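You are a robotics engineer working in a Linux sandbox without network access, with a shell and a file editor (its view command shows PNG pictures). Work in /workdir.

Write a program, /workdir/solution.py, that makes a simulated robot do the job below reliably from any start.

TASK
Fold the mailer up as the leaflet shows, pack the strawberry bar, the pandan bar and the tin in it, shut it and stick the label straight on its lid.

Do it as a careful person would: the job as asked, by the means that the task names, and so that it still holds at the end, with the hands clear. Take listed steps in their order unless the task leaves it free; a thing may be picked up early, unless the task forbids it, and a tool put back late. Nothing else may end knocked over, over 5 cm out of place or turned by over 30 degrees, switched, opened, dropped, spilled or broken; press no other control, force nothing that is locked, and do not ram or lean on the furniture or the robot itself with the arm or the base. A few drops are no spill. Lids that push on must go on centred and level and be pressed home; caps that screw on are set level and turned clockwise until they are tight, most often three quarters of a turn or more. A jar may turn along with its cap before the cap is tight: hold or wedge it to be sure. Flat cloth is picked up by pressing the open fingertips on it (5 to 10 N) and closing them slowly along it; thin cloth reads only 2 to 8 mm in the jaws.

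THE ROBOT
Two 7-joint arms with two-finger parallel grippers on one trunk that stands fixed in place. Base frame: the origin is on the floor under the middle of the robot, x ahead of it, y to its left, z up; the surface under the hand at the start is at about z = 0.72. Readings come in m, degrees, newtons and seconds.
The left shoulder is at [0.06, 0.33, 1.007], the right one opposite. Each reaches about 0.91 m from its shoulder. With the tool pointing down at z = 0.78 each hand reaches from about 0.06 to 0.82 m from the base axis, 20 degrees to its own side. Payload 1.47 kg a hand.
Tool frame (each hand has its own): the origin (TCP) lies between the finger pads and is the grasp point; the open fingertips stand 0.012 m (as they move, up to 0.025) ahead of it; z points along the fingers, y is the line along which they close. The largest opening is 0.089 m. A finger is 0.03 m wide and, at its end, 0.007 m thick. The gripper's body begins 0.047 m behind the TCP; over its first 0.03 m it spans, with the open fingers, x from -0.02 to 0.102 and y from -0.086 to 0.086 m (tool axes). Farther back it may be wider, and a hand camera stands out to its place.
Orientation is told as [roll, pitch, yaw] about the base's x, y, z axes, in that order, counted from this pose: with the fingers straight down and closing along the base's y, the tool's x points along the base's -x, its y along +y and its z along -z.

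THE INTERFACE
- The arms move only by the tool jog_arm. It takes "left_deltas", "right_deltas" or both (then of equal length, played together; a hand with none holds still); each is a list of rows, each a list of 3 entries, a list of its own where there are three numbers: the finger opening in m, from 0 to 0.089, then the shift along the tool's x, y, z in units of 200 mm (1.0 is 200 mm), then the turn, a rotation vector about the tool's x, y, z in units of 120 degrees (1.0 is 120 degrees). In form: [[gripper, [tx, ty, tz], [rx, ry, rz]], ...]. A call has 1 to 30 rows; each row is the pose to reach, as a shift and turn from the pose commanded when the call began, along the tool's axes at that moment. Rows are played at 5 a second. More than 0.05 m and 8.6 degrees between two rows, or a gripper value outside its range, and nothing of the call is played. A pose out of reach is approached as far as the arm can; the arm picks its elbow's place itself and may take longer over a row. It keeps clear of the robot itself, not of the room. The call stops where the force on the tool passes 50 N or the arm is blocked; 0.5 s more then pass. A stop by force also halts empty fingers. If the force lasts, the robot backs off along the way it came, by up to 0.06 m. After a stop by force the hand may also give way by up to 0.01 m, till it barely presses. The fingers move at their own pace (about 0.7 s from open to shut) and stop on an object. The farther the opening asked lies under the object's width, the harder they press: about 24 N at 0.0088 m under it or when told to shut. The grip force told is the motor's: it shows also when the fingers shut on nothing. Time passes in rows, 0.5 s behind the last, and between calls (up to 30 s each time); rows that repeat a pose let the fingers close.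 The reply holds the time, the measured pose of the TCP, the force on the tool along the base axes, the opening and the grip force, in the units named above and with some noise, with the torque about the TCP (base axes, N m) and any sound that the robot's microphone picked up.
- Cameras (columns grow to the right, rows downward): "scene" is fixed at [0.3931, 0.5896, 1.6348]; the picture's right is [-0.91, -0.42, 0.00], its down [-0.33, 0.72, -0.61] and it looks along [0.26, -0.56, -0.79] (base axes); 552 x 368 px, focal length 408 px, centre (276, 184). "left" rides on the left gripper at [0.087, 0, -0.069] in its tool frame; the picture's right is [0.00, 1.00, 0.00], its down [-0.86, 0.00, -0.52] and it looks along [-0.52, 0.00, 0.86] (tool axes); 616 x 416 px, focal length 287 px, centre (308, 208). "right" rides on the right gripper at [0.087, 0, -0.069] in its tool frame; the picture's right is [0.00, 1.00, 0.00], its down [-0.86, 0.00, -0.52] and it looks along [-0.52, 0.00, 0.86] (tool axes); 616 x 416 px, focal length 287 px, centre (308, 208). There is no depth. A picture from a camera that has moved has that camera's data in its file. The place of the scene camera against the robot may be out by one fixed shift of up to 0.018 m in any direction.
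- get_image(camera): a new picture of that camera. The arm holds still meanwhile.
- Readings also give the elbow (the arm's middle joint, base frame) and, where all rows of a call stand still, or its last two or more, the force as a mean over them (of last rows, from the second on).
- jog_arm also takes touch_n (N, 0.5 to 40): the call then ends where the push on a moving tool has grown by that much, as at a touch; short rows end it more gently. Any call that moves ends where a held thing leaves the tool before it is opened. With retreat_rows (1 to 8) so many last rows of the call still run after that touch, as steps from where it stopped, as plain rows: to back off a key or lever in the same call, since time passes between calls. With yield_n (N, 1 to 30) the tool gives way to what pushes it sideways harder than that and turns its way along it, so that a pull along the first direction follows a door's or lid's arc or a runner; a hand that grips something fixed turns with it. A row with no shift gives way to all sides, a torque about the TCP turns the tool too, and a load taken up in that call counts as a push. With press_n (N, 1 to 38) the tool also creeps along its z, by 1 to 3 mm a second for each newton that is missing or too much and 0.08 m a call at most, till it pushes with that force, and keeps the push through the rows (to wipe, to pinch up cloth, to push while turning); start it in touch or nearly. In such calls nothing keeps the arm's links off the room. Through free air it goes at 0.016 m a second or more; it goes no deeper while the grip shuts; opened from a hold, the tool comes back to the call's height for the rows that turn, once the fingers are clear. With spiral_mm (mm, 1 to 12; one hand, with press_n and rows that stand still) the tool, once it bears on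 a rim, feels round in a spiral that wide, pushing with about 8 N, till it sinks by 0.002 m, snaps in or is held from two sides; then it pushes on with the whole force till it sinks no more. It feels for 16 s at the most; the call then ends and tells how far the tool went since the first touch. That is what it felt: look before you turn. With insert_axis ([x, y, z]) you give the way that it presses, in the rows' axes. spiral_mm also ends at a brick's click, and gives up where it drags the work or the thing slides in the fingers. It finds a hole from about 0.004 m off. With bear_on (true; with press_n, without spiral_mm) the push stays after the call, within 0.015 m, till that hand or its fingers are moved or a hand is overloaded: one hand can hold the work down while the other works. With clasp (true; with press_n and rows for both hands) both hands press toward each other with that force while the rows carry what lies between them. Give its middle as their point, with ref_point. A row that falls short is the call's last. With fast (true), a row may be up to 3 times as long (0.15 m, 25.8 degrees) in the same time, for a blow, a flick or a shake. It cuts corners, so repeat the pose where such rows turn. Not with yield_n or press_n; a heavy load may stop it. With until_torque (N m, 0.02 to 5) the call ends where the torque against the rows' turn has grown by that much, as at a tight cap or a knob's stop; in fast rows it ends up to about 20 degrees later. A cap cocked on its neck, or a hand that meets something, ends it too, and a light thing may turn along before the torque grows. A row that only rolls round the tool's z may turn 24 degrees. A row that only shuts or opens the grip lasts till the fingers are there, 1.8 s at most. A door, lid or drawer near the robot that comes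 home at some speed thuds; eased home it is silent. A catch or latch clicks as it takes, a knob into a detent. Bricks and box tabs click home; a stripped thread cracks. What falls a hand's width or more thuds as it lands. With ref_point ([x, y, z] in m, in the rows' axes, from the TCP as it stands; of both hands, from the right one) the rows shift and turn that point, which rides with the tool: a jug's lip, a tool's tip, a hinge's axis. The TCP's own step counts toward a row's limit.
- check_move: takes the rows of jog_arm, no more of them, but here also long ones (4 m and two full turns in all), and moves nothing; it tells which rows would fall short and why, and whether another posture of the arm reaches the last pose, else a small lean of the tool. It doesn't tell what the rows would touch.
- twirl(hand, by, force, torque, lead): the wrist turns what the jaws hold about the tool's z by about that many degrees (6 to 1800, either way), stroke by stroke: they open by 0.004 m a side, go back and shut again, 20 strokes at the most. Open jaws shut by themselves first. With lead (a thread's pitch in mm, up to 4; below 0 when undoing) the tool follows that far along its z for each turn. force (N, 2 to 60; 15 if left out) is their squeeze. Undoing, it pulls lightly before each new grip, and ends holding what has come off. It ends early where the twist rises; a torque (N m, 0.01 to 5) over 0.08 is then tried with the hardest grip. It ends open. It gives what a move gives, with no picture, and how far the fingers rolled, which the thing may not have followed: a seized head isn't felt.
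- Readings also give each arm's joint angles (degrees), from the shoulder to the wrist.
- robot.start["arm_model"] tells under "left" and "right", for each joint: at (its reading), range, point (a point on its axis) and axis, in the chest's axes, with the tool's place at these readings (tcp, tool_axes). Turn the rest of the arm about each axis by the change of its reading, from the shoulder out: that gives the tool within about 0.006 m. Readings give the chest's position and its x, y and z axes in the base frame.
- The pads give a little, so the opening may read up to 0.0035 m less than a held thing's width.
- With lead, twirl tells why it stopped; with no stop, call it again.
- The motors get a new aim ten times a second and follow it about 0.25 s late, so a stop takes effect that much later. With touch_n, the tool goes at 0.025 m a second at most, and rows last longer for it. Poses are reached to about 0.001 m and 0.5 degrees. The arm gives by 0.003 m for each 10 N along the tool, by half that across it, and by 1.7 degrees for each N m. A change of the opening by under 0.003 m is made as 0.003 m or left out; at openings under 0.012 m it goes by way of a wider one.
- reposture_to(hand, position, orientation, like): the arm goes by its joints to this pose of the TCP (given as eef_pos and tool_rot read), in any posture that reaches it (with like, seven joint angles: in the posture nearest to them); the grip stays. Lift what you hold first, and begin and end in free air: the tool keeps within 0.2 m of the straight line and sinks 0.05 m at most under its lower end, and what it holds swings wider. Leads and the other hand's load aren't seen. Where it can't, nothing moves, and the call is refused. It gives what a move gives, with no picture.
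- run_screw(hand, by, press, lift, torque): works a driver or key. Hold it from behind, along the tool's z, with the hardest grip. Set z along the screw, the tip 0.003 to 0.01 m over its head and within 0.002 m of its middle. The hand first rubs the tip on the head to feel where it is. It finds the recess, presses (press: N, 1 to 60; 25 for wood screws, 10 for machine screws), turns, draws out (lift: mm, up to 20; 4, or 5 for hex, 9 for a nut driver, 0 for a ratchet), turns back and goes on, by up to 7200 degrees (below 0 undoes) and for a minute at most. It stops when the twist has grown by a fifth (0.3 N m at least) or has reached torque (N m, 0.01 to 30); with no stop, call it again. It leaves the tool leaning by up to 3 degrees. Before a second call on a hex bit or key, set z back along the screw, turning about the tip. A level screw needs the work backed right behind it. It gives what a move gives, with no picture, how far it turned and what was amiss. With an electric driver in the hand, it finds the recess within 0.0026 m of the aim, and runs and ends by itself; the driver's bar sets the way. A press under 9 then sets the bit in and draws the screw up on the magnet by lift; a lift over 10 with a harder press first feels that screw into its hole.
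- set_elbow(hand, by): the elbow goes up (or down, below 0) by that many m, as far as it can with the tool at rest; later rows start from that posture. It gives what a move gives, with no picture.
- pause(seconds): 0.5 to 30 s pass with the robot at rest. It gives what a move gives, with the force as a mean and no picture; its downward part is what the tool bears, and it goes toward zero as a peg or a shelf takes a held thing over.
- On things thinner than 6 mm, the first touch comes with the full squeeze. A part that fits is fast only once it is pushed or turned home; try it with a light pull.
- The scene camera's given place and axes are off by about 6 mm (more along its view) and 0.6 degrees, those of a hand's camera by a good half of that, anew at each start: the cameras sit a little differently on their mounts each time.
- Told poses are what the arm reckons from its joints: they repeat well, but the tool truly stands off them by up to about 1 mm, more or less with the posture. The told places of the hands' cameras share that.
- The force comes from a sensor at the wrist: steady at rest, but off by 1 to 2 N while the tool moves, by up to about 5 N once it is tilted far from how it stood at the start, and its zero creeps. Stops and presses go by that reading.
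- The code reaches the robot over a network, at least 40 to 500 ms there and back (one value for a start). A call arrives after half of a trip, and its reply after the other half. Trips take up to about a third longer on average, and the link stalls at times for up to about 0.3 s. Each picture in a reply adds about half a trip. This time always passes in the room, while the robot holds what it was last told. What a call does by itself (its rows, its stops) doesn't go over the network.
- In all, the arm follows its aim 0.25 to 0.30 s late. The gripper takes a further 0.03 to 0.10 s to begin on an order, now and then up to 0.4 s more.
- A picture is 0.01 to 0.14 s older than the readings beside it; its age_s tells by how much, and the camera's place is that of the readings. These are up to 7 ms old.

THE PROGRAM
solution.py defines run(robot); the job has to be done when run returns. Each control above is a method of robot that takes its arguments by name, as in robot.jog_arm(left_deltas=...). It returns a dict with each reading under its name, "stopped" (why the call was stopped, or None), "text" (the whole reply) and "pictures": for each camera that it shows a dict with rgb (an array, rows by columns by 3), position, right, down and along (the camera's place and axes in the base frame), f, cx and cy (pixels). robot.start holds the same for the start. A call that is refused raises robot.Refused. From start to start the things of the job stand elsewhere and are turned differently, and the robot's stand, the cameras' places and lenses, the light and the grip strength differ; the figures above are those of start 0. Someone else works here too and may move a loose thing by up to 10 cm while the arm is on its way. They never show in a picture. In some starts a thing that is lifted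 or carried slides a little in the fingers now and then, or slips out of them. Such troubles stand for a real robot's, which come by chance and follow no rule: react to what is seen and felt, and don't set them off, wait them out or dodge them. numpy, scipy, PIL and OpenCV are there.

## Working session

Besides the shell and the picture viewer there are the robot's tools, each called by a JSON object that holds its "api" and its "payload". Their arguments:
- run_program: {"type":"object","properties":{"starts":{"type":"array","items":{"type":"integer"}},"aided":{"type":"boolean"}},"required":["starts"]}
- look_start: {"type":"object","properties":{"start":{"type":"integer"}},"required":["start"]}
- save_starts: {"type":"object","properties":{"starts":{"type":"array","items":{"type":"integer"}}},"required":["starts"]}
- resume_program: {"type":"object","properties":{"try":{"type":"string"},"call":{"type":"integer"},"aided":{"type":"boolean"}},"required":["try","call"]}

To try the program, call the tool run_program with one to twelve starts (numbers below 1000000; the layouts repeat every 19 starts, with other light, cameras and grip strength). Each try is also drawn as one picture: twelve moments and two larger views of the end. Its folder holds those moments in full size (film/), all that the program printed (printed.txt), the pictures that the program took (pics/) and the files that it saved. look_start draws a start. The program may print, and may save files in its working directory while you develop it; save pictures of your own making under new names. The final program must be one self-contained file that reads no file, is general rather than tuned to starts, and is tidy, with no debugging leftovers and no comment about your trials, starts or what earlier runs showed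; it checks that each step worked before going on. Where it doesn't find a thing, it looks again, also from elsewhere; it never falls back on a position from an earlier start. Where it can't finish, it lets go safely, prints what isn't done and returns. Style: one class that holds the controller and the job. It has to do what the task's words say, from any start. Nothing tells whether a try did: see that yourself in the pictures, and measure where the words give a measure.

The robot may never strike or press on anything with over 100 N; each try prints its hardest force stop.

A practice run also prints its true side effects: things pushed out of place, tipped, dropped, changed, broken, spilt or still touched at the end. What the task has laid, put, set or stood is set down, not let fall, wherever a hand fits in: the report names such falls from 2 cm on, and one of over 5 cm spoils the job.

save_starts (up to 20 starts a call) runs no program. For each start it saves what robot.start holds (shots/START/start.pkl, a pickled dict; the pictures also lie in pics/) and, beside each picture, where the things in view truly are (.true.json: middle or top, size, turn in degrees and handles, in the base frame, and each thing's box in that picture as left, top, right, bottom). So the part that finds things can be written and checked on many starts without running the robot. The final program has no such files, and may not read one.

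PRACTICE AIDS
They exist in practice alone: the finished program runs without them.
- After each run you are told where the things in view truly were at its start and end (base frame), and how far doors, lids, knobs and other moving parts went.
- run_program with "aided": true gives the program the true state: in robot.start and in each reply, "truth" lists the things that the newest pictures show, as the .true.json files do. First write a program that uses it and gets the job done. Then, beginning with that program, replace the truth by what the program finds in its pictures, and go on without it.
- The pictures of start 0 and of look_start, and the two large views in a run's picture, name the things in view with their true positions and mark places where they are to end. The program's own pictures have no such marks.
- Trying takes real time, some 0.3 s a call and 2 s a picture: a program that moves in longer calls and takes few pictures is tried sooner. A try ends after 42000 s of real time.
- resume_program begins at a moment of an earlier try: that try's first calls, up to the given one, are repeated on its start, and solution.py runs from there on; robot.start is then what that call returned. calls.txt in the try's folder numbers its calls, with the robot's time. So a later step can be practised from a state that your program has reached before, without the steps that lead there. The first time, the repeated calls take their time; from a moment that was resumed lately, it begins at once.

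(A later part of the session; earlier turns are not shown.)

```bash
cd /workdir && ls && cat mk.sh && wc -l core.py shape.py eye.py see.py fold.py pack.py flow.py && cat core.py
```

```text
__pycache__
core.py
dev.py
dry.py
e1.py
e2.py
e3.py
e4.py
eye.py
fitk.py
flow.py
fold.py
geo.py
job.py
kin.py
lg.py
lib0.py
lib1.py
lib2.py
lk.py
m2.py
mk.sh
model.py
old
pack.py
pics
pn.py
runs
see.py
shape.py
shots
solution.py
st.py
start0
sub.py
sv.py
t1.py
t10.py
t11.py
t12.py
t13.py
t14.py
t15.py
t16.py
t17.py
t18.py
t19.py
t2.py
t20.py
t21.py
t22.py
t23.py
t24.py
t25.py
t26.py
t27.py
t28.py
t3.py
t4.py
t5.py
t6.py
t7.py
t8.py
t9.py
tools_geo.py
tools_list.py
up.py
v
vis.py
vl.py
#!/bin/bash
# mk.sh "stage stage next:stop" [run number]
cd /workdir
R=""; [ -n "$2" ] && R=$(basename $(ls -d runs/$2*))
python3 - <<P
core=open('core.py').read(); i=core.index('class Job')
import os
parts=[core[:i],open('shape.py').read(),open('eye.py').read(),'\n\n',core[i:]]+[open(f).read() for f in ('see.py','fold.py','pack.py','flow.py') if os.path.exists(f)]
open('job.py','w').write(''.join(parts))
open('solution.py','w').write(''.join(parts)+open('dev.py').read()+open('st.py').read()+'a,b=%r; STAGES=(ALL+["end"])[ALL.index(a):(ALL+["end"]).index(b)]+[b+":stop"]; RESUME=%r; VERBOSE=${V:-0}\n'%('$1'.split(),'$R'))
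if '$R':
    import pickle; print('$R call',pickle.load(open('runs/$R/state_'+'$1'.split()[0]+'.pkl','rb'))['n'])
P
python3 -m py_compile solution.py
  346 core.py
  197 shape.py
  197 eye.py
  184 see.py
  214 fold.py
  395 pack.py
   85 flow.py
 1618 total
import re
from types import SimpleNamespace

import cv2
import numpy as np
from scipy.spatial.transform import Rotation

HANDS = ('left', 'right')
X, Y, Z = np.eye(3)
DOWN = np.diag([-1., 1., -1.])
HALF_TURN = np.diag([-1., -1., 1.])
JOINT_STIFFNESS = np.array([380., 450., 1500., 2500., 1500., 330., 1e4])
ARM, WRIST, WRIST_ASIDE = 628., 247., 76.
OPEN = 89.
CLEAR = 330.


def sin(deg):
    return np.sin(np.radians(deg))


def cos(deg):
    return np.cos(np.radians(deg))


def compass(deg):
    return np.array([cos(deg), sin(deg), 0.])


def turn(axis, deg):
    return cv2.Rodrigues(np.radians(deg) * np.asarray(axis, float))[0]


def tool(camera, lean_x=0., lean_y=0.):
    """Fingers down, the camera toward a compass angle, the wrist leaning toward +x and +y."""
    return turn(Y, lean_x) @ turn(X, -lean_y) @ turn(Z, camera - 180) @ DOWN


def finger_reach(opening):
    """How far the fingertips stand ahead of the TCP."""
    return np.sqrt(55. ** 2 - (opening / 2 - 9) ** 2) - 29.9


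def pose(point, axes, opening=0., offset=(0, 0, 0)):
    """The pose (TCP, axes, opening) that puts a point, offset from between the fingertips, at point."""
    return np.asarray(point, float) - axes @ (offset + finger_reach(opening) * Z), axes, opening


def shifted(p, by):
    return p[0] + by, p[1], p[2]


def up(p, by):
    return shifted(p, by * Z)


def opened(p, opening):
    return p[0], p[1], opening


def flipped(p):
    return p[0], p[1] @ HALF_TURN, p[2]


class Job:
    def __init__(self, robot):
        self.robot = robot
        self.reply = robot.start
        self.aim = {h: self.measured(h) for h in HANDS}
        self.chain = {h: self.read_chain(h) for h in HANDS}
        self.table = 720.
        self.held = {}
        self.cast = {}
        self.mount = {h: np.zeros(6) for h in HANDS}
        self.place, self.folds = None, {}
        self.edge, self.board, self.label = None, None, None
        self.loose, self.bar_sides = [], {}
        self.set_frame((0, 0, 0))

    # ---- frames and readings

    def set_frame(self, place, side=1):
        """Work in the frame at (x, y, yaw) on the table; side -1 mirrors it and swaps the hands."""
        self.origin = np.array([place[0], place[1], self.table])
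        self.mirror = np.diag([1., side, 1.])
        self.axes = turn(Z, place[2]) @ self.mirror
        self.side = side
        self.near, self.far = HANDS[::side]

    def to_base(self, p):
        return self.origin + self.axes @ p[0], self.axes @ p[1] @ self.mirror, p[2]

    def to_frame(self, p):
        return self.axes.T @ (p[0] - self.origin), self.axes.T @ p[1] @ self.mirror, p[2]

    def measured(self, hand):
        axes = Rotation.from_euler('xyz', self.reply[hand + '_tool_rot'], degrees=True).as_matrix() @ DOWN
        return 1000 * np.array(self.reply[hand + '_eef_pos']), axes, self.opening(hand)

    def opening(self, hand):
        return float(np.clip(1000 * self.reply[hand + '_grip_width'], 0, OPEN))

    def aimed(self, hand):
        return self.to_frame(self.aim[hand])

    def actual(self, hand):
        return self.to_frame(self.measured(hand))

    def force(self, hand):
        return self.axes.T @ self.reply[hand + '_contact_force']

    # ---- arm model

    def read_chain(self, hand):
        model, chest = self.robot.start['arm_model'][hand], np.array(self.robot.start['chest position'])
        axis = np.array(model['axis'])
        axis /= np.linalg.norm(axis, axis=1)[:, None]
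        cross = np.array([np.cross(np.eye(3), a) for a in axis])
        return dict(at=np.radians(model['at']), limit=np.radians(model['range']), axis=axis, cross=cross,
                    cross2=cross @ cross, point=model['point'] + chest, tcp=model['tcp'] + chest,
                    axes=Rotation.from_matrix(np.array(model['tool_axes']).T).as_matrix())

    def forward(self, hand, q):
        """TCP (m), tool axes, and each joint's point and axis at the joint angles q."""
        c = self.chain[hand]
        d = (q - c['at'])[:, None, None]
        turns = np.eye(3) + np.sin(d) * c['cross'] + (1 - np.cos(d)) * c['cross2']
        rot, shift, points, axes = np.eye(3), np.zeros(3), np.empty((7, 3)), np.empty((7, 3))
        for i in range(7):
            points[i], axes[i] = rot @ c['point'][i] + shift, rot @ c['axis'][i]
            rot = rot @ turns[i]
            shift = points[i] - rot @ c['point'][i]
        return rot @ c['tcp'] + shift, rot @ c['axes'], points, axes

    def inverse(self, hand, target, q, rest=None):
        """Joint angles near q that reach a base-frame pose, or None."""
        low, high = self.chain[hand]['limit'].T
        for _ in range(40):
            tcp, rot, points, axes = self.forward(hand, q)
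            error = np.r_[target[0] / 1000 - tcp, 0.3 * Rotation.from_matrix(target[1] @ rot.T).as_rotvec()]
            jac = np.vstack([np.cross(axes, tcp - points).T, 0.3 * axes.T])
            inv = jac.T @ np.linalg.inv(jac @ jac.T + 1e-4 * np.eye(6))
            step = inv @ error
            if rest is not None:
                pull = 0.3 * (rest - q) * [0, 0, 1, 0, 0.3, 0, 0]
                step += pull - inv @ (jac @ pull)
            size = np.abs(step).max()
            q = np.clip(q + step * min(1, 0.3 / (size + 1e-9)), low + 0.02, high - 0.02)
            if size < 3e-3:
                break
        return q if np.linalg.norm(error) < 0.003 else None

    def posture(self, hand, path):
        """The most comfortable way to follow a path: its ease (degrees to spare) and first joint angles."""
        c = self.chain[hand]
        targets = [self.to_base(p) for p in path]
        away = targets[0][0] / 1000 - c['point'][0]
        heading = np.degrees(np.arctan2(away[1], away[0])) * c['axis'][0][2]
        best = -99., None
        for elbow, wrist in ((0, 0), (0, 80), (0, -80), (40, 60), (-40, -60), (40, -60), (-40, 60)):
            for spin in (-115, 0, 115):
                rest = np.radians([heading - elbow, 10, elbow, 115, wrist, 60, spin])
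                angles = [self.inverse(hand, targets[0], rest, rest)]
                while angles[-1] is not None and len(angles) < len(targets):
                    angles.append(self.inverse(hand, targets[len(angles)], angles[-1]))
                if angles[-1] is None:
                    continue
                q, limit = np.degrees(angles), np.degrees(c['limit'])
                ease = min(40, (q - limit[:, 0]).min(), (limit[:, 1] - q).min(), 1.5 * (178 - q[:, 3].max()),
                           q[:, 3].min() - 25)
                ease -= 0.05 * np.abs(q[:, [2, 4]]).max(0).sum()
                if ease > best[0]:
                    best = ease, q[0]
            if best[0] > 30:
                break
        return best

    def compliance(self, hand):
        """How many mm the tool gives for each newton on it."""
        tcp, _, points, axes = self.forward(hand, np.radians(self.reply[hand + '_joint angles']))
        jac = self.axes.T @ np.cross(axes, tcp - points).T
        return 1000 * (jac / JOINT_STIFFNESS) @ jac.T + 0.05 * np.eye(3)

    def overreach(self, hand, p):
        """The level shift toward the shoulder that a pose needs to be within easy reach."""
        tcp, axes, _ = self.to_base(p)
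        arm = tcp - WRIST * axes[:, 2] - 1000 * self.chain[hand]['point'][0]
        most = WRIST_ASIDE + np.sqrt(max(ARM ** 2 - arm[2] ** 2, 0))
        return self.axes.T @ (arm * [1, 1, 0]) * min(most / np.hypot(*arm[:2]) - 1, 0)

    def overhead(self, hand, p, height):
        """A pose raised to a height, and drawn in where the arm is too short for that."""
        over = up(p, max(0, height - p[0][2]))
        return shifted(over, self.overreach(hand, over))

    # ---- moves

    def call(self, name, **arguments):
        self.reply = getattr(self.robot, name)(**arguments)
        return self.reply

    def rows(self, paths, step, angle):
        """Cut the hands' paths (of equal length) into rows of at most step mm and angle degrees."""
        last = {h: self.aim[h] for h in paths}
        rows = {h: [] for h in paths}
        for stage in zip(*paths.values()):
            goal = {h: self.to_base(p) for h, p in zip(paths, stage)}
            spin = {h: Rotation.from_matrix(last[h][1].T @ goal[h][1]).as_rotvec(degrees=True) for h in paths}
            count = max(max(np.linalg.norm(goal[h][0] - last[h][0]) / step, np.linalg.norm(spin[h]) / angle)
                        for h in paths)
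            count = max(1, int(np.ceil(count - 1e-3)))
            for h in paths:
                for part in np.arange(1, count + 1) / count:
                    rows[h].append((last[h][0] + part * (goal[h][0] - last[h][0]),
                                    last[h][1] @ turn(spin[h], part), goal[h][2]))
            last = goal
        return rows

    def deltas(self, hand, rows):
        place, axes, _ = self.aim[hand]
        return [[float(g) / 1000, (axes.T @ (p - place) / 200).tolist(),
                 (Rotation.from_matrix(axes.T @ r).as_rotvec(degrees=True) / 120).tolist()] for p, r, g in rows]

    def follow(self, hand, *path, other=None, step=35, angle=7.5, settle=0, carrying=False, **options):
        """Follow the path (and the other hand its own); False where the robot stopped or fell short."""
        paths = {hand: path}
        if other:
            paths[HANDS[hand == 'left']] = other
        rows = {h: r + r[-1:] * settle for h, r in self.rows(paths, step, angle).items()}
        while rows[hand]:
            size = int(np.ceil(len(rows[hand]) / np.ceil(len(rows[hand]) / 22)))
            reply = self.call('jog_arm', **{h + '_deltas': self.deltas(h, r[:size]) for h, r in rows.items()}, **options)
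            self.aim.update({h: r[size - 1] for h, r in rows.items()})
            if reply['stopped']:
                self.recover_aims(rows)
                if carrying or 'held thing left' not in reply['text']:
                    return False
                size = int(re.search(r'in row (\d+)', reply['text']).group(1))
                ahead = self.rows({h: [self.to_frame(r[size - 1])] for h, r in rows.items()}, step, angle)
                rows = {h: ahead[h] + r[size:] for h, r in rows.items()}
            elif 'out of reach' in reply['text'] or 'would meet' in reply['text']:
                self.aim.update({h: opened(self.measured(h), self.aim[h][2]) for h in rows})
                return False
            else:
                rows = {h: r[size:] for h, r in rows.items()}
        return True

    def move(self, hand, *path, **how):
        if not self.follow(hand, *path, **how):
            raise RuntimeError(f'the {hand} arm was stopped on its way')

    def recover_aims(self, moving):
        """A stop makes both arms aim where they stand: take that over, and restore a hold on the card."""
        holds = {h: self.aimed(h) for h in self.held if h not in moving}
        self.aim = {h: opened(self.measured(h), self.aim[h][2]) for h in HANDS}
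        stop = self.reply
        for h, at in holds.items():
            self.follow(h, at, step=5)
        self.reply = {**self.reply, 'text': stop['text']}

    def rise(self, hand, height=CLEAR):
        here = self.aimed(hand)
        if here[0][2] < height - 5:
            self.follow(hand, self.overhead(hand, here, height), step=45)

    def repose(self, hand, target, angles):
        """Go by the joints to a base-frame pose; False where the robot finds no way."""
        place, axes, _ = target
        try:
            self.call('reposture_to', hand=hand, position=(place / 1000).tolist(), like=angles.tolist(),
                      orientation=Rotation.from_matrix(axes @ DOWN).as_euler('xyz', degrees=True).tolist())
        except self.robot.Refused:
            return False
        self.aim[hand] = place, axes, self.aim[hand][2]
        if np.linalg.norm(self.measured(hand)[0] - place) > 10:
            self.recover_aims([hand])
            return False
        return True

    def park(self, hand):
        """Take a hand up and out to its side, into a known posture."""
        sign = 1 if hand == 'left' else -1
        home = np.array([380., 400. * sign, self.table + CLEAR]), tool(0), 0.
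        if np.linalg.norm(self.aim[hand][0] - home[0]) > 10:
            self.rise(hand)
            if not self.repose(hand, home, self.posture(hand, [self.to_frame(home)])[1]):
                self.follow(hand, self.to_frame((home[0], *self.aim[hand][1:])))

    def approach(self, hand, path, height=CLEAR):
        """Bring a hand high over the path's first pose, in a posture that can follow all of it."""
        over = self.overhead(hand, path[0], height)
        ease, angles = self.posture(hand, [over, *path])
        if angles is None:
            raise RuntimeError(f'the {hand} arm cannot reach its work')
        self.rise(hand, height)
        if not self.repose(hand, self.to_base(over), angles):
            self.park(hand)
            if not self.repose(hand, self.to_base(over), angles):
                raise RuntimeError(f'the {hand} arm finds no way to its work')
        return ease

    def touch(self, hand, goal, force=3, step=3):
        """Move toward goal until something is felt; the pose there, or None."""
        start = self.aimed(hand)[0]
        if self.follow(hand, goal, step=step, touch_n=force):
            return None
        way = (goal[0] - start) / np.linalg.norm(goal[0] - start)
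        stop = start + (self.actual(hand)[0] - start) @ way * way, *goal[1:]
        self.aim[hand] = self.to_base(stop)
        return stop

    def bear(self, hand, at, force, tries=3, leeway=1.5, along=np.eye(3)):
        """Aim past a pose until the force on the tool is the wanted one (along some directions)."""
        give = self.compliance(hand)
        offset = -give @ force
        for _ in range(tries):
            self.move(hand, shifted(at, offset), step=4, settle=1)
            error = along @ (force - self.force(hand))
            if np.linalg.norm(error) < leeway:
                break
            offset = offset - give @ error

    def hold_down(self, hand, at, force=28):
        """Pin the card to the table with closed fingertips."""
        at = self.touch(hand, up(at, -8), step=4)
        if at is None:
            raise RuntimeError('no card under the holding hand')
        self.held[hand] = at
        self.bear(hand, self.held[hand], force * Z, tries=7, leeway=3)

    def let_up(self, hand, by=30):
        at = self.held.pop(hand)
        self.move(hand, at, step=5)
        self.move(hand, up(at, by))

    def withdraw(self):
        """After a setback: ease off, let go and draw both hands back along their fingers."""
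        self.held = {}
        for hand in sorted(HANDS, key=lambda h: -self.aim[h][0][2]):
            here = self.actual(hand)
            self.aim[hand] = self.to_base(opened(self.aimed(hand), here[2]))
            if here[0][2] < CLEAR - 60:
                here = opened(here, min(OPEN, here[2] + 16))
                self.follow(hand, here, step=6, settle=2)
                self.follow(hand, shifted(here, 20 * Z - 70 * here[1][:, 2]), step=12)
            self.rise(hand)
```

```bash
cd /workdir && cat pack.py flow.py
```

```text
    # ---- packing

    def glimpses(self, *ways):
        """The right camera's pictures from those viewpoints that its arm can take."""
        for how in ways:
            if self.posture('right', [viewpoint(*how)])[1] is not None:
                yield self.peer('right', *how)

    def in_mailer(self, place):
        return within(place, self.place, PANELS['floor'][3])

    def foot(self, place):
        """The height of what a thing lies on."""
        return 3 if self.in_mailer(place) else 6 * within(place, self.board, BOARD)

    def spot(self, item, view, near, reach):
        """Where a thing lies in a view, as (x, y, yaw); None if it is not seen."""
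        solid = ITEMS[item].solid
        shape = cv2.convexHull(solid[:, :2].astype(np.float32))[:, 0]
        view.maps['tin'] *= 1 - silhouette(view, self.mailer())
        place, score = search([view], item, ground_points(near, reach, 3, self.table + 20), [shape], [grown(shape, 12)],
                              [0] if solid is TIN else range(0, 180, 6))
        height = self.table + self.foot(place)
        place, support = refine([view], item, lambda v, _: placed([solid], v, height), place, (8, 8, 8), (12, 8, 5, 4))
        self.report_item(item, place, score, support)
        return place if self.in_mailer(place) and score > 0.4 or score + support > 1.15 else None

    def spot_rim(self, view):
        """Where the tin lies in the mailer, or None: it is as brown as the card, and is told by its rim."""
        points = ground_points(self.place, 110, 1, self.table + 28)
        score = ring_score(view, points, 25)[45:-45, 45:-45]
        self.S(f'ring {score.max():.2f}')
        return points[45:-45, 45:-45].reshape(-1, 3)[score.argmax()] if score.max() > 0.47 else None

    def packed_at(self, item):
        """How far to the left of the mailer's middle a thing lies in it; None if it is not seen there."""
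        self.set_frame(self.place)
        for view in self.glimpses(((0, 0, 0), 430, 180, 8, 0), ((0, 0, 0), 430, 160, 4, -12)):
            place = self.spot_rim(view) if item == 'tin' else self.spot(item, view, self.place, 90)
            if place is not None and self.in_mailer(place):
                return (place - self.place)[:2] @ self.axes[:2, 1]
        return None

    def find(self, item, attempt):
        """Look for a thing on the board and then, from several sides, between it and the mailer."""
        self.set_frame((0, 0, 0))
        for part, camera in ((0, 165), (0.5, -100), (0.5, -140), (1, -60), (0, -110)):
            middle = self.board + part * (self.place - self.board)
            for view in self.glimpses(((*middle[:2], 0), 430, camera - 10 * attempt, 0, -8)):
                place = self.spot(item, view, middle, 250)
                if place is not None and not self.in_mailer(place):
                    return place
        raise RuntimeError(f'the {item} is not in sight')

    def take(self, item, attempt):
        """Find a thing, look again from just over it until it lies where it was expected, and pick it up."""
        hand, thing = 'right', ITEMS[item]
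        place, grip = self.find(item, attempt), None
        for _ in range(5):
            if place is None or self.in_mailer(place):
                break
            yaws = self.board[2] + np.arange(0, 360, 90) if thing.solid is TIN else place[2] + np.array([0, 180])
            grips = [self.grip_for(thing, (*place[:2], yaw)) for yaw in yaws]
            for option in grips:
                if grip and np.linalg.norm(option[0] - grip[0]) < 15 and option[1][:, 0] @ grip[1][:, 0] > 0.95:
                    self.pick_up(item, option)
                    return option
            self.keep_clear_of(placed([thing.solid], place, 0))
            grip = min(grips, key=self.awkwardness)
            self.approach(hand, [grip], 290)
            self.move(hand, opened(up(grip, 70), thing.width + 24), step=35)
            place = self.spot(item, self.snap(hand), place, 150)
        raise RuntimeError(f'the {item} is not where it was seen')

    def keep_clear_of(self, solids):
        """Move the mailer off from a thing that lies too near it for the hand."""
        if clearance(self.place[None], 1, solids[0], [PICKING_ROOM])[0] < -8:
            self.loose = solids
            try:
                self.make_room('pack', 1)
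            finally:
                self.loose = []
            self.park('left')
            self.set_frame((0, 0, 0))

    def awkwardness(self, grip):
        """How ill a grip suits the right arm's joints, and its camera by the mailer and the table's cluttered back."""
        camera = grip[0] + grip[1] @ [112, 0, -90]
        ease = self.posture('right', [self.overhead('right', grip, 290), grip])[0]
        room = clearance(self.place[None], 1, [camera], [(-60, 80, -150, 150)])[0]
        return max(camera[0] - self.edge - 400, 0) + 3 * max(30 - room, 0) + 3 * max(8 - ease, 0) - 0.3 * ease

    def grip_for(self, thing, place):
        """The right hand on a thing, leaning toward the shoulder where that lies far out."""
        tcp, axes, width = grip = grip_on(thing, place, self.foot(place))
        short = self.overreach('right', up(grip, 70)) / WRIST
        tips = tcp + finger_reach(width) * axes[:, 2] + 12 * np.linalg.norm(short) * Z
        return pose(tips, turn(np.cross(Z, short), np.degrees(1)) @ axes, width)

    def pick_up(self, item, grip):
        hand, width = 'right', grip[2]
        self.move(hand, opened(up(grip, 70), width + 24), opened(up(grip, 36), width + 24))
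        if self.touch(hand, opened(grip, width + 24), force=8, step=5):
            raise RuntimeError(f'something is in the way of the fingers at the {item}')
        for opening in (width + 4, width - 3):
            self.move(hand, opened(grip, opening), settle=3)
        self.S('grip', hand)
        self.move(hand, opened(up(grip, 30), width - 3), step=10, carrying=True, settle=3)
        self.S('lifted', hand)
        self.check_grip(item)

    def holds(self, item):
        return -2 < self.opening('right') - ITEMS[item].width < 6

    def check_grip(self, item):
        if not self.holds(item):
            raise RuntimeError(f'the {item} is not in the hand')

    def slip(self, item, grip):
        """How a bar has shifted (x, z) and tipped in the fingers, seen against the grip that took it."""
        thing, view, hand = ITEMS[item], self.snap('right'), self.measured('right')

        def model(values, _):
            solid = (thing.solid - grip[0]) @ turn(Y, values[2]).T + [values[0], 0, values[1]]
            return [solid @ grip[1] @ hand[1].T + hand[0]]

        view.known[:] = np.abs(np.arange(view.known.shape[1]) - view.centre[0]) < 0.1 * view.focal
        values, support = refine([view], item, model, (0, 0, 0), (2.5, 4, 6), (36, 20, 8, 4))
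        self.report_slip(item, grip, values, support, view)
        return values

    def put(self, item, way):
        """Bring a held thing in over the side wall, allowing for how it sits in the fingers, and set it down."""
        hand, thing = 'right', ITEMS[item]
        self.set_frame(self.place)
        down = opened(grip_on(thing, (thing.x, way * BAR_SET, 0), 3), thing.width - 3)
        gate = shifted(down, [-12, -220 - way * BAR_SET, 88])
        self.approach(hand, [gate, up(down, 88), down])
        self.move(hand, gate, carrying=True, settle=1)
        self.check_grip(item)
        if thing.solid is BAR:
            x, z, tip = self.slip(item, grip_on(thing, (0, 0, 0), 0))
            if max(abs(x), abs(z), abs(tip)) > 14:
                raise RuntimeError(f'the {item} has slid in the fingers')
            level = turn(Y, -max(tip, -3))
            down = down[0] - level @ [x, 0, min(z, 2)], level @ down[1], down[2]
        self.move(hand, shifted(down, [-4, -170, 88]), shifted(down, [-4, 0, 88]), up(down, 72), up(down, 24), step=24,
                  carrying=True, settle=1)
        self.S('low', hand)
        at = self.touch(hand, up(down, -4), force=6, step=3) or down
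        self.S(f'down {at[0][2] - down[0][2]:.1f}', hand)
        self.move(hand, opened(up(at, 0.5), thing.width + 6), settle=2)
        if way:
            self.push_astride(way)
        self.back_out()

    def back_out(self):
        here = self.aimed('right')
        self.move('right', shifted(here, -70 * here[1][:, 2]), shifted(here, [-30, 0, 60] - 70 * here[1][:, 2]), step=20)

    def push_astride(self, way):
        """With the fingers still astride a bar, push it to its side wall; the hand rolls to clear that wall."""
        opening = WAFER.width + 6
        path = [pose([-2, way * (BAR_SET + part * (BAR_HOME - BAR_SET) - WAFER.width / 2 - 2 * (part == 0)), 13],
                     tool(180, -7, -way * 31 * part ** 0.7), opening, (0, -way * opening / 2, 0))
                for part in np.linspace(0, 1, 7)]
        self.move('right', *path, step=8, angle=5, settle=2)
        self.S('pushed', 'right')
        self.move('right', shifted(path[-1], [0, -2 * way, 3]))

    def push_home(self, y, way):
        """Push a bar that lies short of its side wall on with closed fingertips."""
        start, end = (pose([-4, at - way * WAFER.width / 2, 12], tool(180, -7), 0, (0, way * 7, 0))
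                      for at in (y - 4 * way, way * BAR_HOME))
        self.approach('right', [shifted(start, [-30, 0, 130]), start])
        self.move('right', shifted(start, [-30, 0, 130]), up(start, 80), up(start, 25))
        if self.touch('right', start, force=6):
            raise RuntimeError('there is no room for the fingers beside the bar')
        self.move('right', end, step=8, settle=2)
        self.move('right', shifted(end, [0, -3 * way, 0]))
        self.back_out()

    def put_back(self, grip):
        """Set the held thing down again where it was taken."""
        hand, held = 'right', opened(grip, grip[2] - 3)
        self.set_frame((0, 0, 0))
        self.approach(hand, [held])
        self.move(hand, up(held, 40), step=30)
        self.move(hand, opened(self.touch(hand, up(held, -4), force=5) or held, grip[2] + 20), settle=2)

    def pack(self, item, attempt):
        """The bars go along the side walls and the tin between them."""
        way = 0 if item == 'tin' else -sum(self.bar_sides.values()) or 1
        self.park('left')
        y = self.packed_at(item) if attempt else None
        if y is None:
            grip = self.take(item, attempt)
            try:
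                self.put(item, way)
            except RuntimeError:
                if self.holds(item) and self.aim['right'][2] < grip[2]:
                    self.put_back(grip)
                raise
            y = self.packed_at(item)
        if y is None:
            self.look()
            raise RuntimeError(f'the {item} is not in the mailer')
        if way and not self.bar_sides:
            way = np.sign(y)
        if way and way * y < BAR_HOME - 7:
            self.push_home(y, way)
            raise RuntimeError(f'the {item} was not in its place')
        self.bar_sides[item] = way

    # ---- shutting

    def fold_wing(self, side):
        self.set_frame(self.place, side)
        near, far = self.near, self.far
        peak = 156 if self.folds.get(near + ' wing', 0) < 70 else 163

        def sweep(angle):
            lean = [np.interp(angle, *np.array(WING_SWEEP).T[[0, i]]) for i in (1, 2)]
            point = panel_point({'back': 90, 'left wing': angle}, 'left wing', (198, 134, 0))
            return against(point, compass(angle), tool(90, *lean))

        path = [sweep(angle) for angle in np.r_[-22:peak - 10:15, peak]]
        start = shifted(path[0], [0, 25, 60])
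        grip = pose(on_lid(0, 'tuck', 22, -35, 0, 1.5), tool(-90, 0, -25))
        self.approach(near, [start, *path[::4], path[-1]])
        self.approach(far, [grip])
        self.move(far, opened(up(grip, 70), 60), opened(grip, 60), step=25)
        self.move(far, grip, settle=2)
        self.move(near, start, path[0], step=30)
        self.move(near, *path[1:5], step=10)
        self.move(near, *path[5:-1], step=10)
        self.move(near, path[-1], step=5, settle=25)
        self.S('peak')
        self.move(near, *path[-2:4:-1], shifted(path[5], [0, 50, 50]), step=15)
        self.let_go_tuck()

    def let_go_tuck(self):
        here = opened(self.aimed(self.far), 50)
        self.move(self.far, here, settle=1)
        self.move(self.far, shifted(here, -75 * here[1][:, 2]))

    def steady_box(self):
        """The near hand bears on its side wall, clear of the wing's way."""
        pin = pose([0, 101.5, 74.5], tool(90, 0, 28))
        self.approach(self.near, [pin])
        self.move(self.near, shifted(pin, [0, 30, 60]), up(pin, 8), step=45)
        self.hold_down(self.near, pin, 24)

    def crease_tuck(self):
        far = self.far
        bend = [pose(on_lid(0, 'tuck', 44, -56, tuck, 1.5), turn(Y, -tuck) @ tool(-90, 0, -80)) for tuck in range(0, 97, 12)]
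        start = opened(shifted(bend[0], [0, -60, 10]), 56)
        self.steady_box()
        self.approach(far, [start, *bend[::4]])
        self.move(far, start, opened(bend[0], 56), step=25)
        self.move(far, bend[0], settle=2)
        self.move(far, *bend[1:], step=12, settle=15)
        self.S('tuck 96', far)
        self.move(far, *bend[-2:4:-1], step=12)
        self.let_go_tuck()
        self.S('tuck rest', far)

    def astride(self, lid, tuck, reach, tilt, opening=None):
        """The front finger's tip on the tuck flap and, unless an opening is given, the other's on the lid."""
        axes = tool(-90, -tilt)
        front = on_lid(lid, 'tuck', reach, -10, tuck)
        if opening is None:
            normal = np.array([cos(lid), 0, sin(lid)])
            opening = (on_lid(lid, 'lid', 0) - front) @ normal / cos(lid - tilt)
        thick = np.interp(lid + tuck - tilt, (80, 100), (6.5, 0))
        return pose(front, axes, opening, (0, opening / 2 + thick, 0))

    def tuck_in(self):
        near, far = self.near, self.far
        bend = [self.astride(0, tuck, np.interp(tuck, (57, 112), (50, 44)), 0, 80) for tuck in (30, *range(46, 113, 11))]
        swing = [self.astride(lid, 114, 42, 0.45 * lid) for lid in range(0, 63, 6)]
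        self.approach(far, [bend[0], bend[-1], swing[-1]])
        self.move(far, up(bend[0], 30), bend[0], step=30)
        self.move(far, *bend[1:5], step=6)
        self.move(far, *bend[5:], step=6)
        self.S('112', far)
        self.move(far, *(self.astride(0, 113, 43, 0, g) for g in (70, 60, 50)), swing[0], step=6)
        self.move(far, *swing[1:4], step=8)
        self.move(far, *swing[4:7], step=8)
        self.move(far, *swing[7:], step=8)
        self.S('60', far)

        def pressing(lid, opening):
            return pose(on_lid(lid, 'lid', 74, -10), tool(-90, np.interp(lid, (60, 90), (-27, -8))), opening, (0, -opening / 2, 0))

        self.move(far, pressing(65, 52), pressing(69, 60), pressing(73, 68), step=4)
        self.S('73', far)
        self.move(far, pressing(80, 72), pressing(86, 72), step=4)
        self.S('86', far)
        self.move(far, pressing(90, 72), step=2, settle=10)
        self.S('90', far)
        self.move(far, up(pressing(90, 72), 30), shifted(pressing(90, 72), [0, -80, 120]))

    def shut_lid(self):
        self.set_frame(self.place, -1)
        self.crease_tuck()
        self.tuck_in()
        self.let_up(self.near)

    def press_lid(self):
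        """Press the lid home, and feel that it has come down level with the walls."""
        self.set_frame(self.place, -1)
        hand, top = self.far, pose([-40, -10, 77], tool(-90))
        self.approach(hand, [top])
        self.move(hand, up(top, 30), step=45, settle=2)
        for force in (10, 18, 26):
            self.touch(hand, up(top, -8), force=force, step=3)
            height = self.actual(hand)[0][2] - top[0][2]
            self.S(f'pressed {height:.1f}', hand)
            self.move(hand, up(top, 30))
            if height < 0:
                return
        raise RuntimeError('the lid does not go down')

    # ---- label

    def peel_label(self):
        """Scoop up the label's free left corner, pinch it and peel the rest off the feeder."""
        hand = 'left'
        at = lambda *how, **more: up(on_label(*how, **more), FEEDER_HEIGHT + 0.6)
        self.park('right')
        self.set_frame((0, 0, 0))
        self.label = self.find_label([self.peer(hand, (*self.label[:2], FEEDER_HEIGHT), 300, 200, -5)], self.label, 200)
        self.set_frame(self.label)
        under = shifted(at(30), [-17, 0, -17])
        self.approach(hand, [under, at(0), at(0, roll=25)])
        self.move(hand, shifted(under, [-25, 0, 70]), shifted(under, [-20, 0, 0]), step=40)
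        self.move(hand, under, shifted(at(30), [-11, 0, -6]), at(30), step=6)
        self.move(hand, at(20), at(10), at(0), settle=2)
        rep(self,'pinch',0)
        self.move(hand, at(0, roll=25), up(at(0, roll=25), 6), step=4, angle=5, carrying=True, settle=1)
        self.move(hand, shifted(at(0, roll=25), [-10, 5, 40]), shifted(at(0, roll=10), [-30, 0, 130]), step=15, carrying=True, settle=3)
        rep(self,'up',0)

    def label_error(self):
        """How the label lies on the lid against its mark: the shift and the turn that would put it there."""
        self.set_frame(self.place)
        view = self.peer('right', (0, LABEL_Y, 77), 300, -90, 8, -20)
        view.known *= 1 - cv2.dilate(silhouette(view, finger_solids(self.measured('left'))), np.ones((19, 19)))
        seen = self.find_label([view], self.place, 60, 'no card', [grown(LABEL, 8)])
        return LABEL_Y * Y - self.axes.T @ ((seen - self.place) * [1, 1, 0]), self.place[2] - seen[2]

    def lay_label(self):
        """Drape the label on the lid, and lay it anew where it has come to lie off its mark."""
        hand, shift, spin = 'left', LABEL_Y * Y, 0.

        def at(*how, by=(0, 0, 0), **more):
            tcp, axes, opening = shifted(on_label(*how, **more), by)
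            return turn(Z, spin) @ tcp + shift + 77.5 * Z, turn(Z, spin) @ axes, opening

        self.set_frame(self.place)
        self.move(hand, at(0, roll=10, by=(22, -22, 130)), step=30, angle=5, carrying=True)
        for _ in range(3):
            self.move(hand, at(0, roll=10, by=(22, -22, 90)), step=15, carrying=True, settle=3)
            self.move(hand, at(0, roll=10, by=(20, -20, 50)), at(0, roll=10, by=(6, -6, 12)), at(0, by=Z), step=8,
                      carrying=True, settle=2)
            rep(self,'laid',0)
            off, askew = self.label_error()
            if np.linalg.norm(off) < 6 and abs(askew) < 2.5:
                break
            shift, spin = LABEL_Y * Y + turn(Z, askew) @ (shift + off - LABEL_Y * Y), spin + askew
        self.leave_label()

    def leave_label(self):
        """The right hand pins the label while the left one draws its finger out from under it."""
        pin, held = pose([30, LABEL_Y - 33, 78], tool(-90, 8, -20)), self.aimed('left')
        self.move('right', up(pin, 12), step=45)
        self.hold_down('right', pin, 10)
        self.move('left', *(shifted(opened(held, g), g / 2 * held[1][:, 1]) for g in (10, 20, 30)), settle=2)
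        held = self.aimed('left')
        self.move('left', shifted(held, [-14, 0, 5]), shifted(held, [-30, 0, 9]), step=5)
        self.move('left', shifted(held, [-60, 30, 100]))
        self.let_up('right')
        self.park('left')
        rep(self,'free',0)

    def press_label(self):
        hand = 'right'
        for x, y in ((0, 0), (0, -1), (1, -1), (1, 0), (1, 1), (0, 1), (-1, -1), (-1, 0), (-1, 1)):
            spot = pose([30.7 * x, LABEL_Y + 33.3 * y, 77], tool(-90))
            self.move(hand, up(spot, 14), up(spot, 3), step=15)
            self.move(hand, up(self.touch(hand, up(spot, -10), force=6, step=2) or spot, -2.5), settle=2)
            self.move(hand, up(spot, 14), step=15)
        rep(self,'dabbed',0)

    # ---- the job

    def persist(self, step, *arguments, tries=3):
        """Repeat a step that ends in a setback; it is told the number of its attempt."""
        for attempt in range(tries):
            try:
                return step(*arguments, attempt)
            except RuntimeError as setback:
                if attempt == tries - 1:
                    raise
                print(f'Trying again: {setback}.')
                self.withdraw()

    def work(self, action, *arguments, **wanted):
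        """Work on the mailer and look at it, until each named fold has its least angle; the other is the usual one."""
        for _ in range(4):
            try:
                action(*arguments)
            except RuntimeError as setback:
                print(f'Looking again: {setback}.')
                self.withdraw()
            self.look({name: usual for name, (_, usual) in wanted.items()})
            short = [name for name, (least, _) in wanted.items() if self.folds[name] < least]
            if not short:
                return
        raise RuntimeError(f'the {short[0]} fold does not hold')

    def fold_back(self):
        self.work(self.raise_back, back=(27, 34))
        self.work(self.crease_back, back=(87, 95), lid=(-20, 0), tuck=(-60, 0),
                  **{f'{hand} back ear': (-90, -37) for hand in HANDS})

    def fold_front(self):
        self.work(self.raise_front, front=(28, 35))
        self.work(self.crease_front, front=(87, 93), **{f'{hand} front ear': (-90, -32) for hand in HANDS})

    def fold_next_side(self):
        """Ears in and the wall rolled over them, on the open side that lies better."""
        side = min((s for s in (1, -1) if self.folds.get(HANDS[s < 0] + ' inner', 0) < 60),
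                   key=lambda s: self.best_place('side', s)[1])
        name = HANDS[side < 0]
        self.work(self.fold_ears, side, **{f'{name} {end} ear': (60, 80) for end in ('back', 'front')})
        self.work(self.fold_side, side, **{f'{name} {part}': (75, 90) for part in ('outer', 'top', 'inner')})

    def pack_all(self):
        self.make_room('pack', 1)
        for item in ITEMS:
            self.persist(self.pack, item, tries=7)
        self.look()

    def shut(self):
        self.make_room('shut', -1)
        for side in (1, -1):
            self.work(self.fold_wing, side, **{HANDS[side < 0] + ' wing': (86, 92)})
        self.work(self.shut_lid, lid=(70, 90), tuck=(72, 89))
        self.press_lid()

    def fetch_label(self, _):
        self.peel_label()
        self.lay_label()

    def stick_label(self):
        self.persist(self.fetch_label)
        self.press_label()
        off, askew = self.label_error()
        if np.linalg.norm(off) > 12 or abs(askew) > 5:
            raise RuntimeError('the label sticks askew')

    def steps(self):
        return {'find the blank': lambda: self.persist(self.survey), 'fold up the back wall': self.fold_back,
                'fold up the front wall': self.fold_front, 'lock one side wall': self.fold_next_side,
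                'lock the other side wall': self.fold_next_side, 'pack the bars and the tin': self.pack_all,
                'shut the lid': self.shut, 'stick the label on straight': self.stick_label}

    def do(self):
        steps = self.steps()
        for done, step in enumerate(steps.values()):
            try:
                step()
            except (RuntimeError, self.robot.Refused) as trouble:
                print(f'Giving up: {trouble}. Not done: {", ".join(list(steps)[done:])}.')
                self.withdraw()
                break
        self.stand_back()
```

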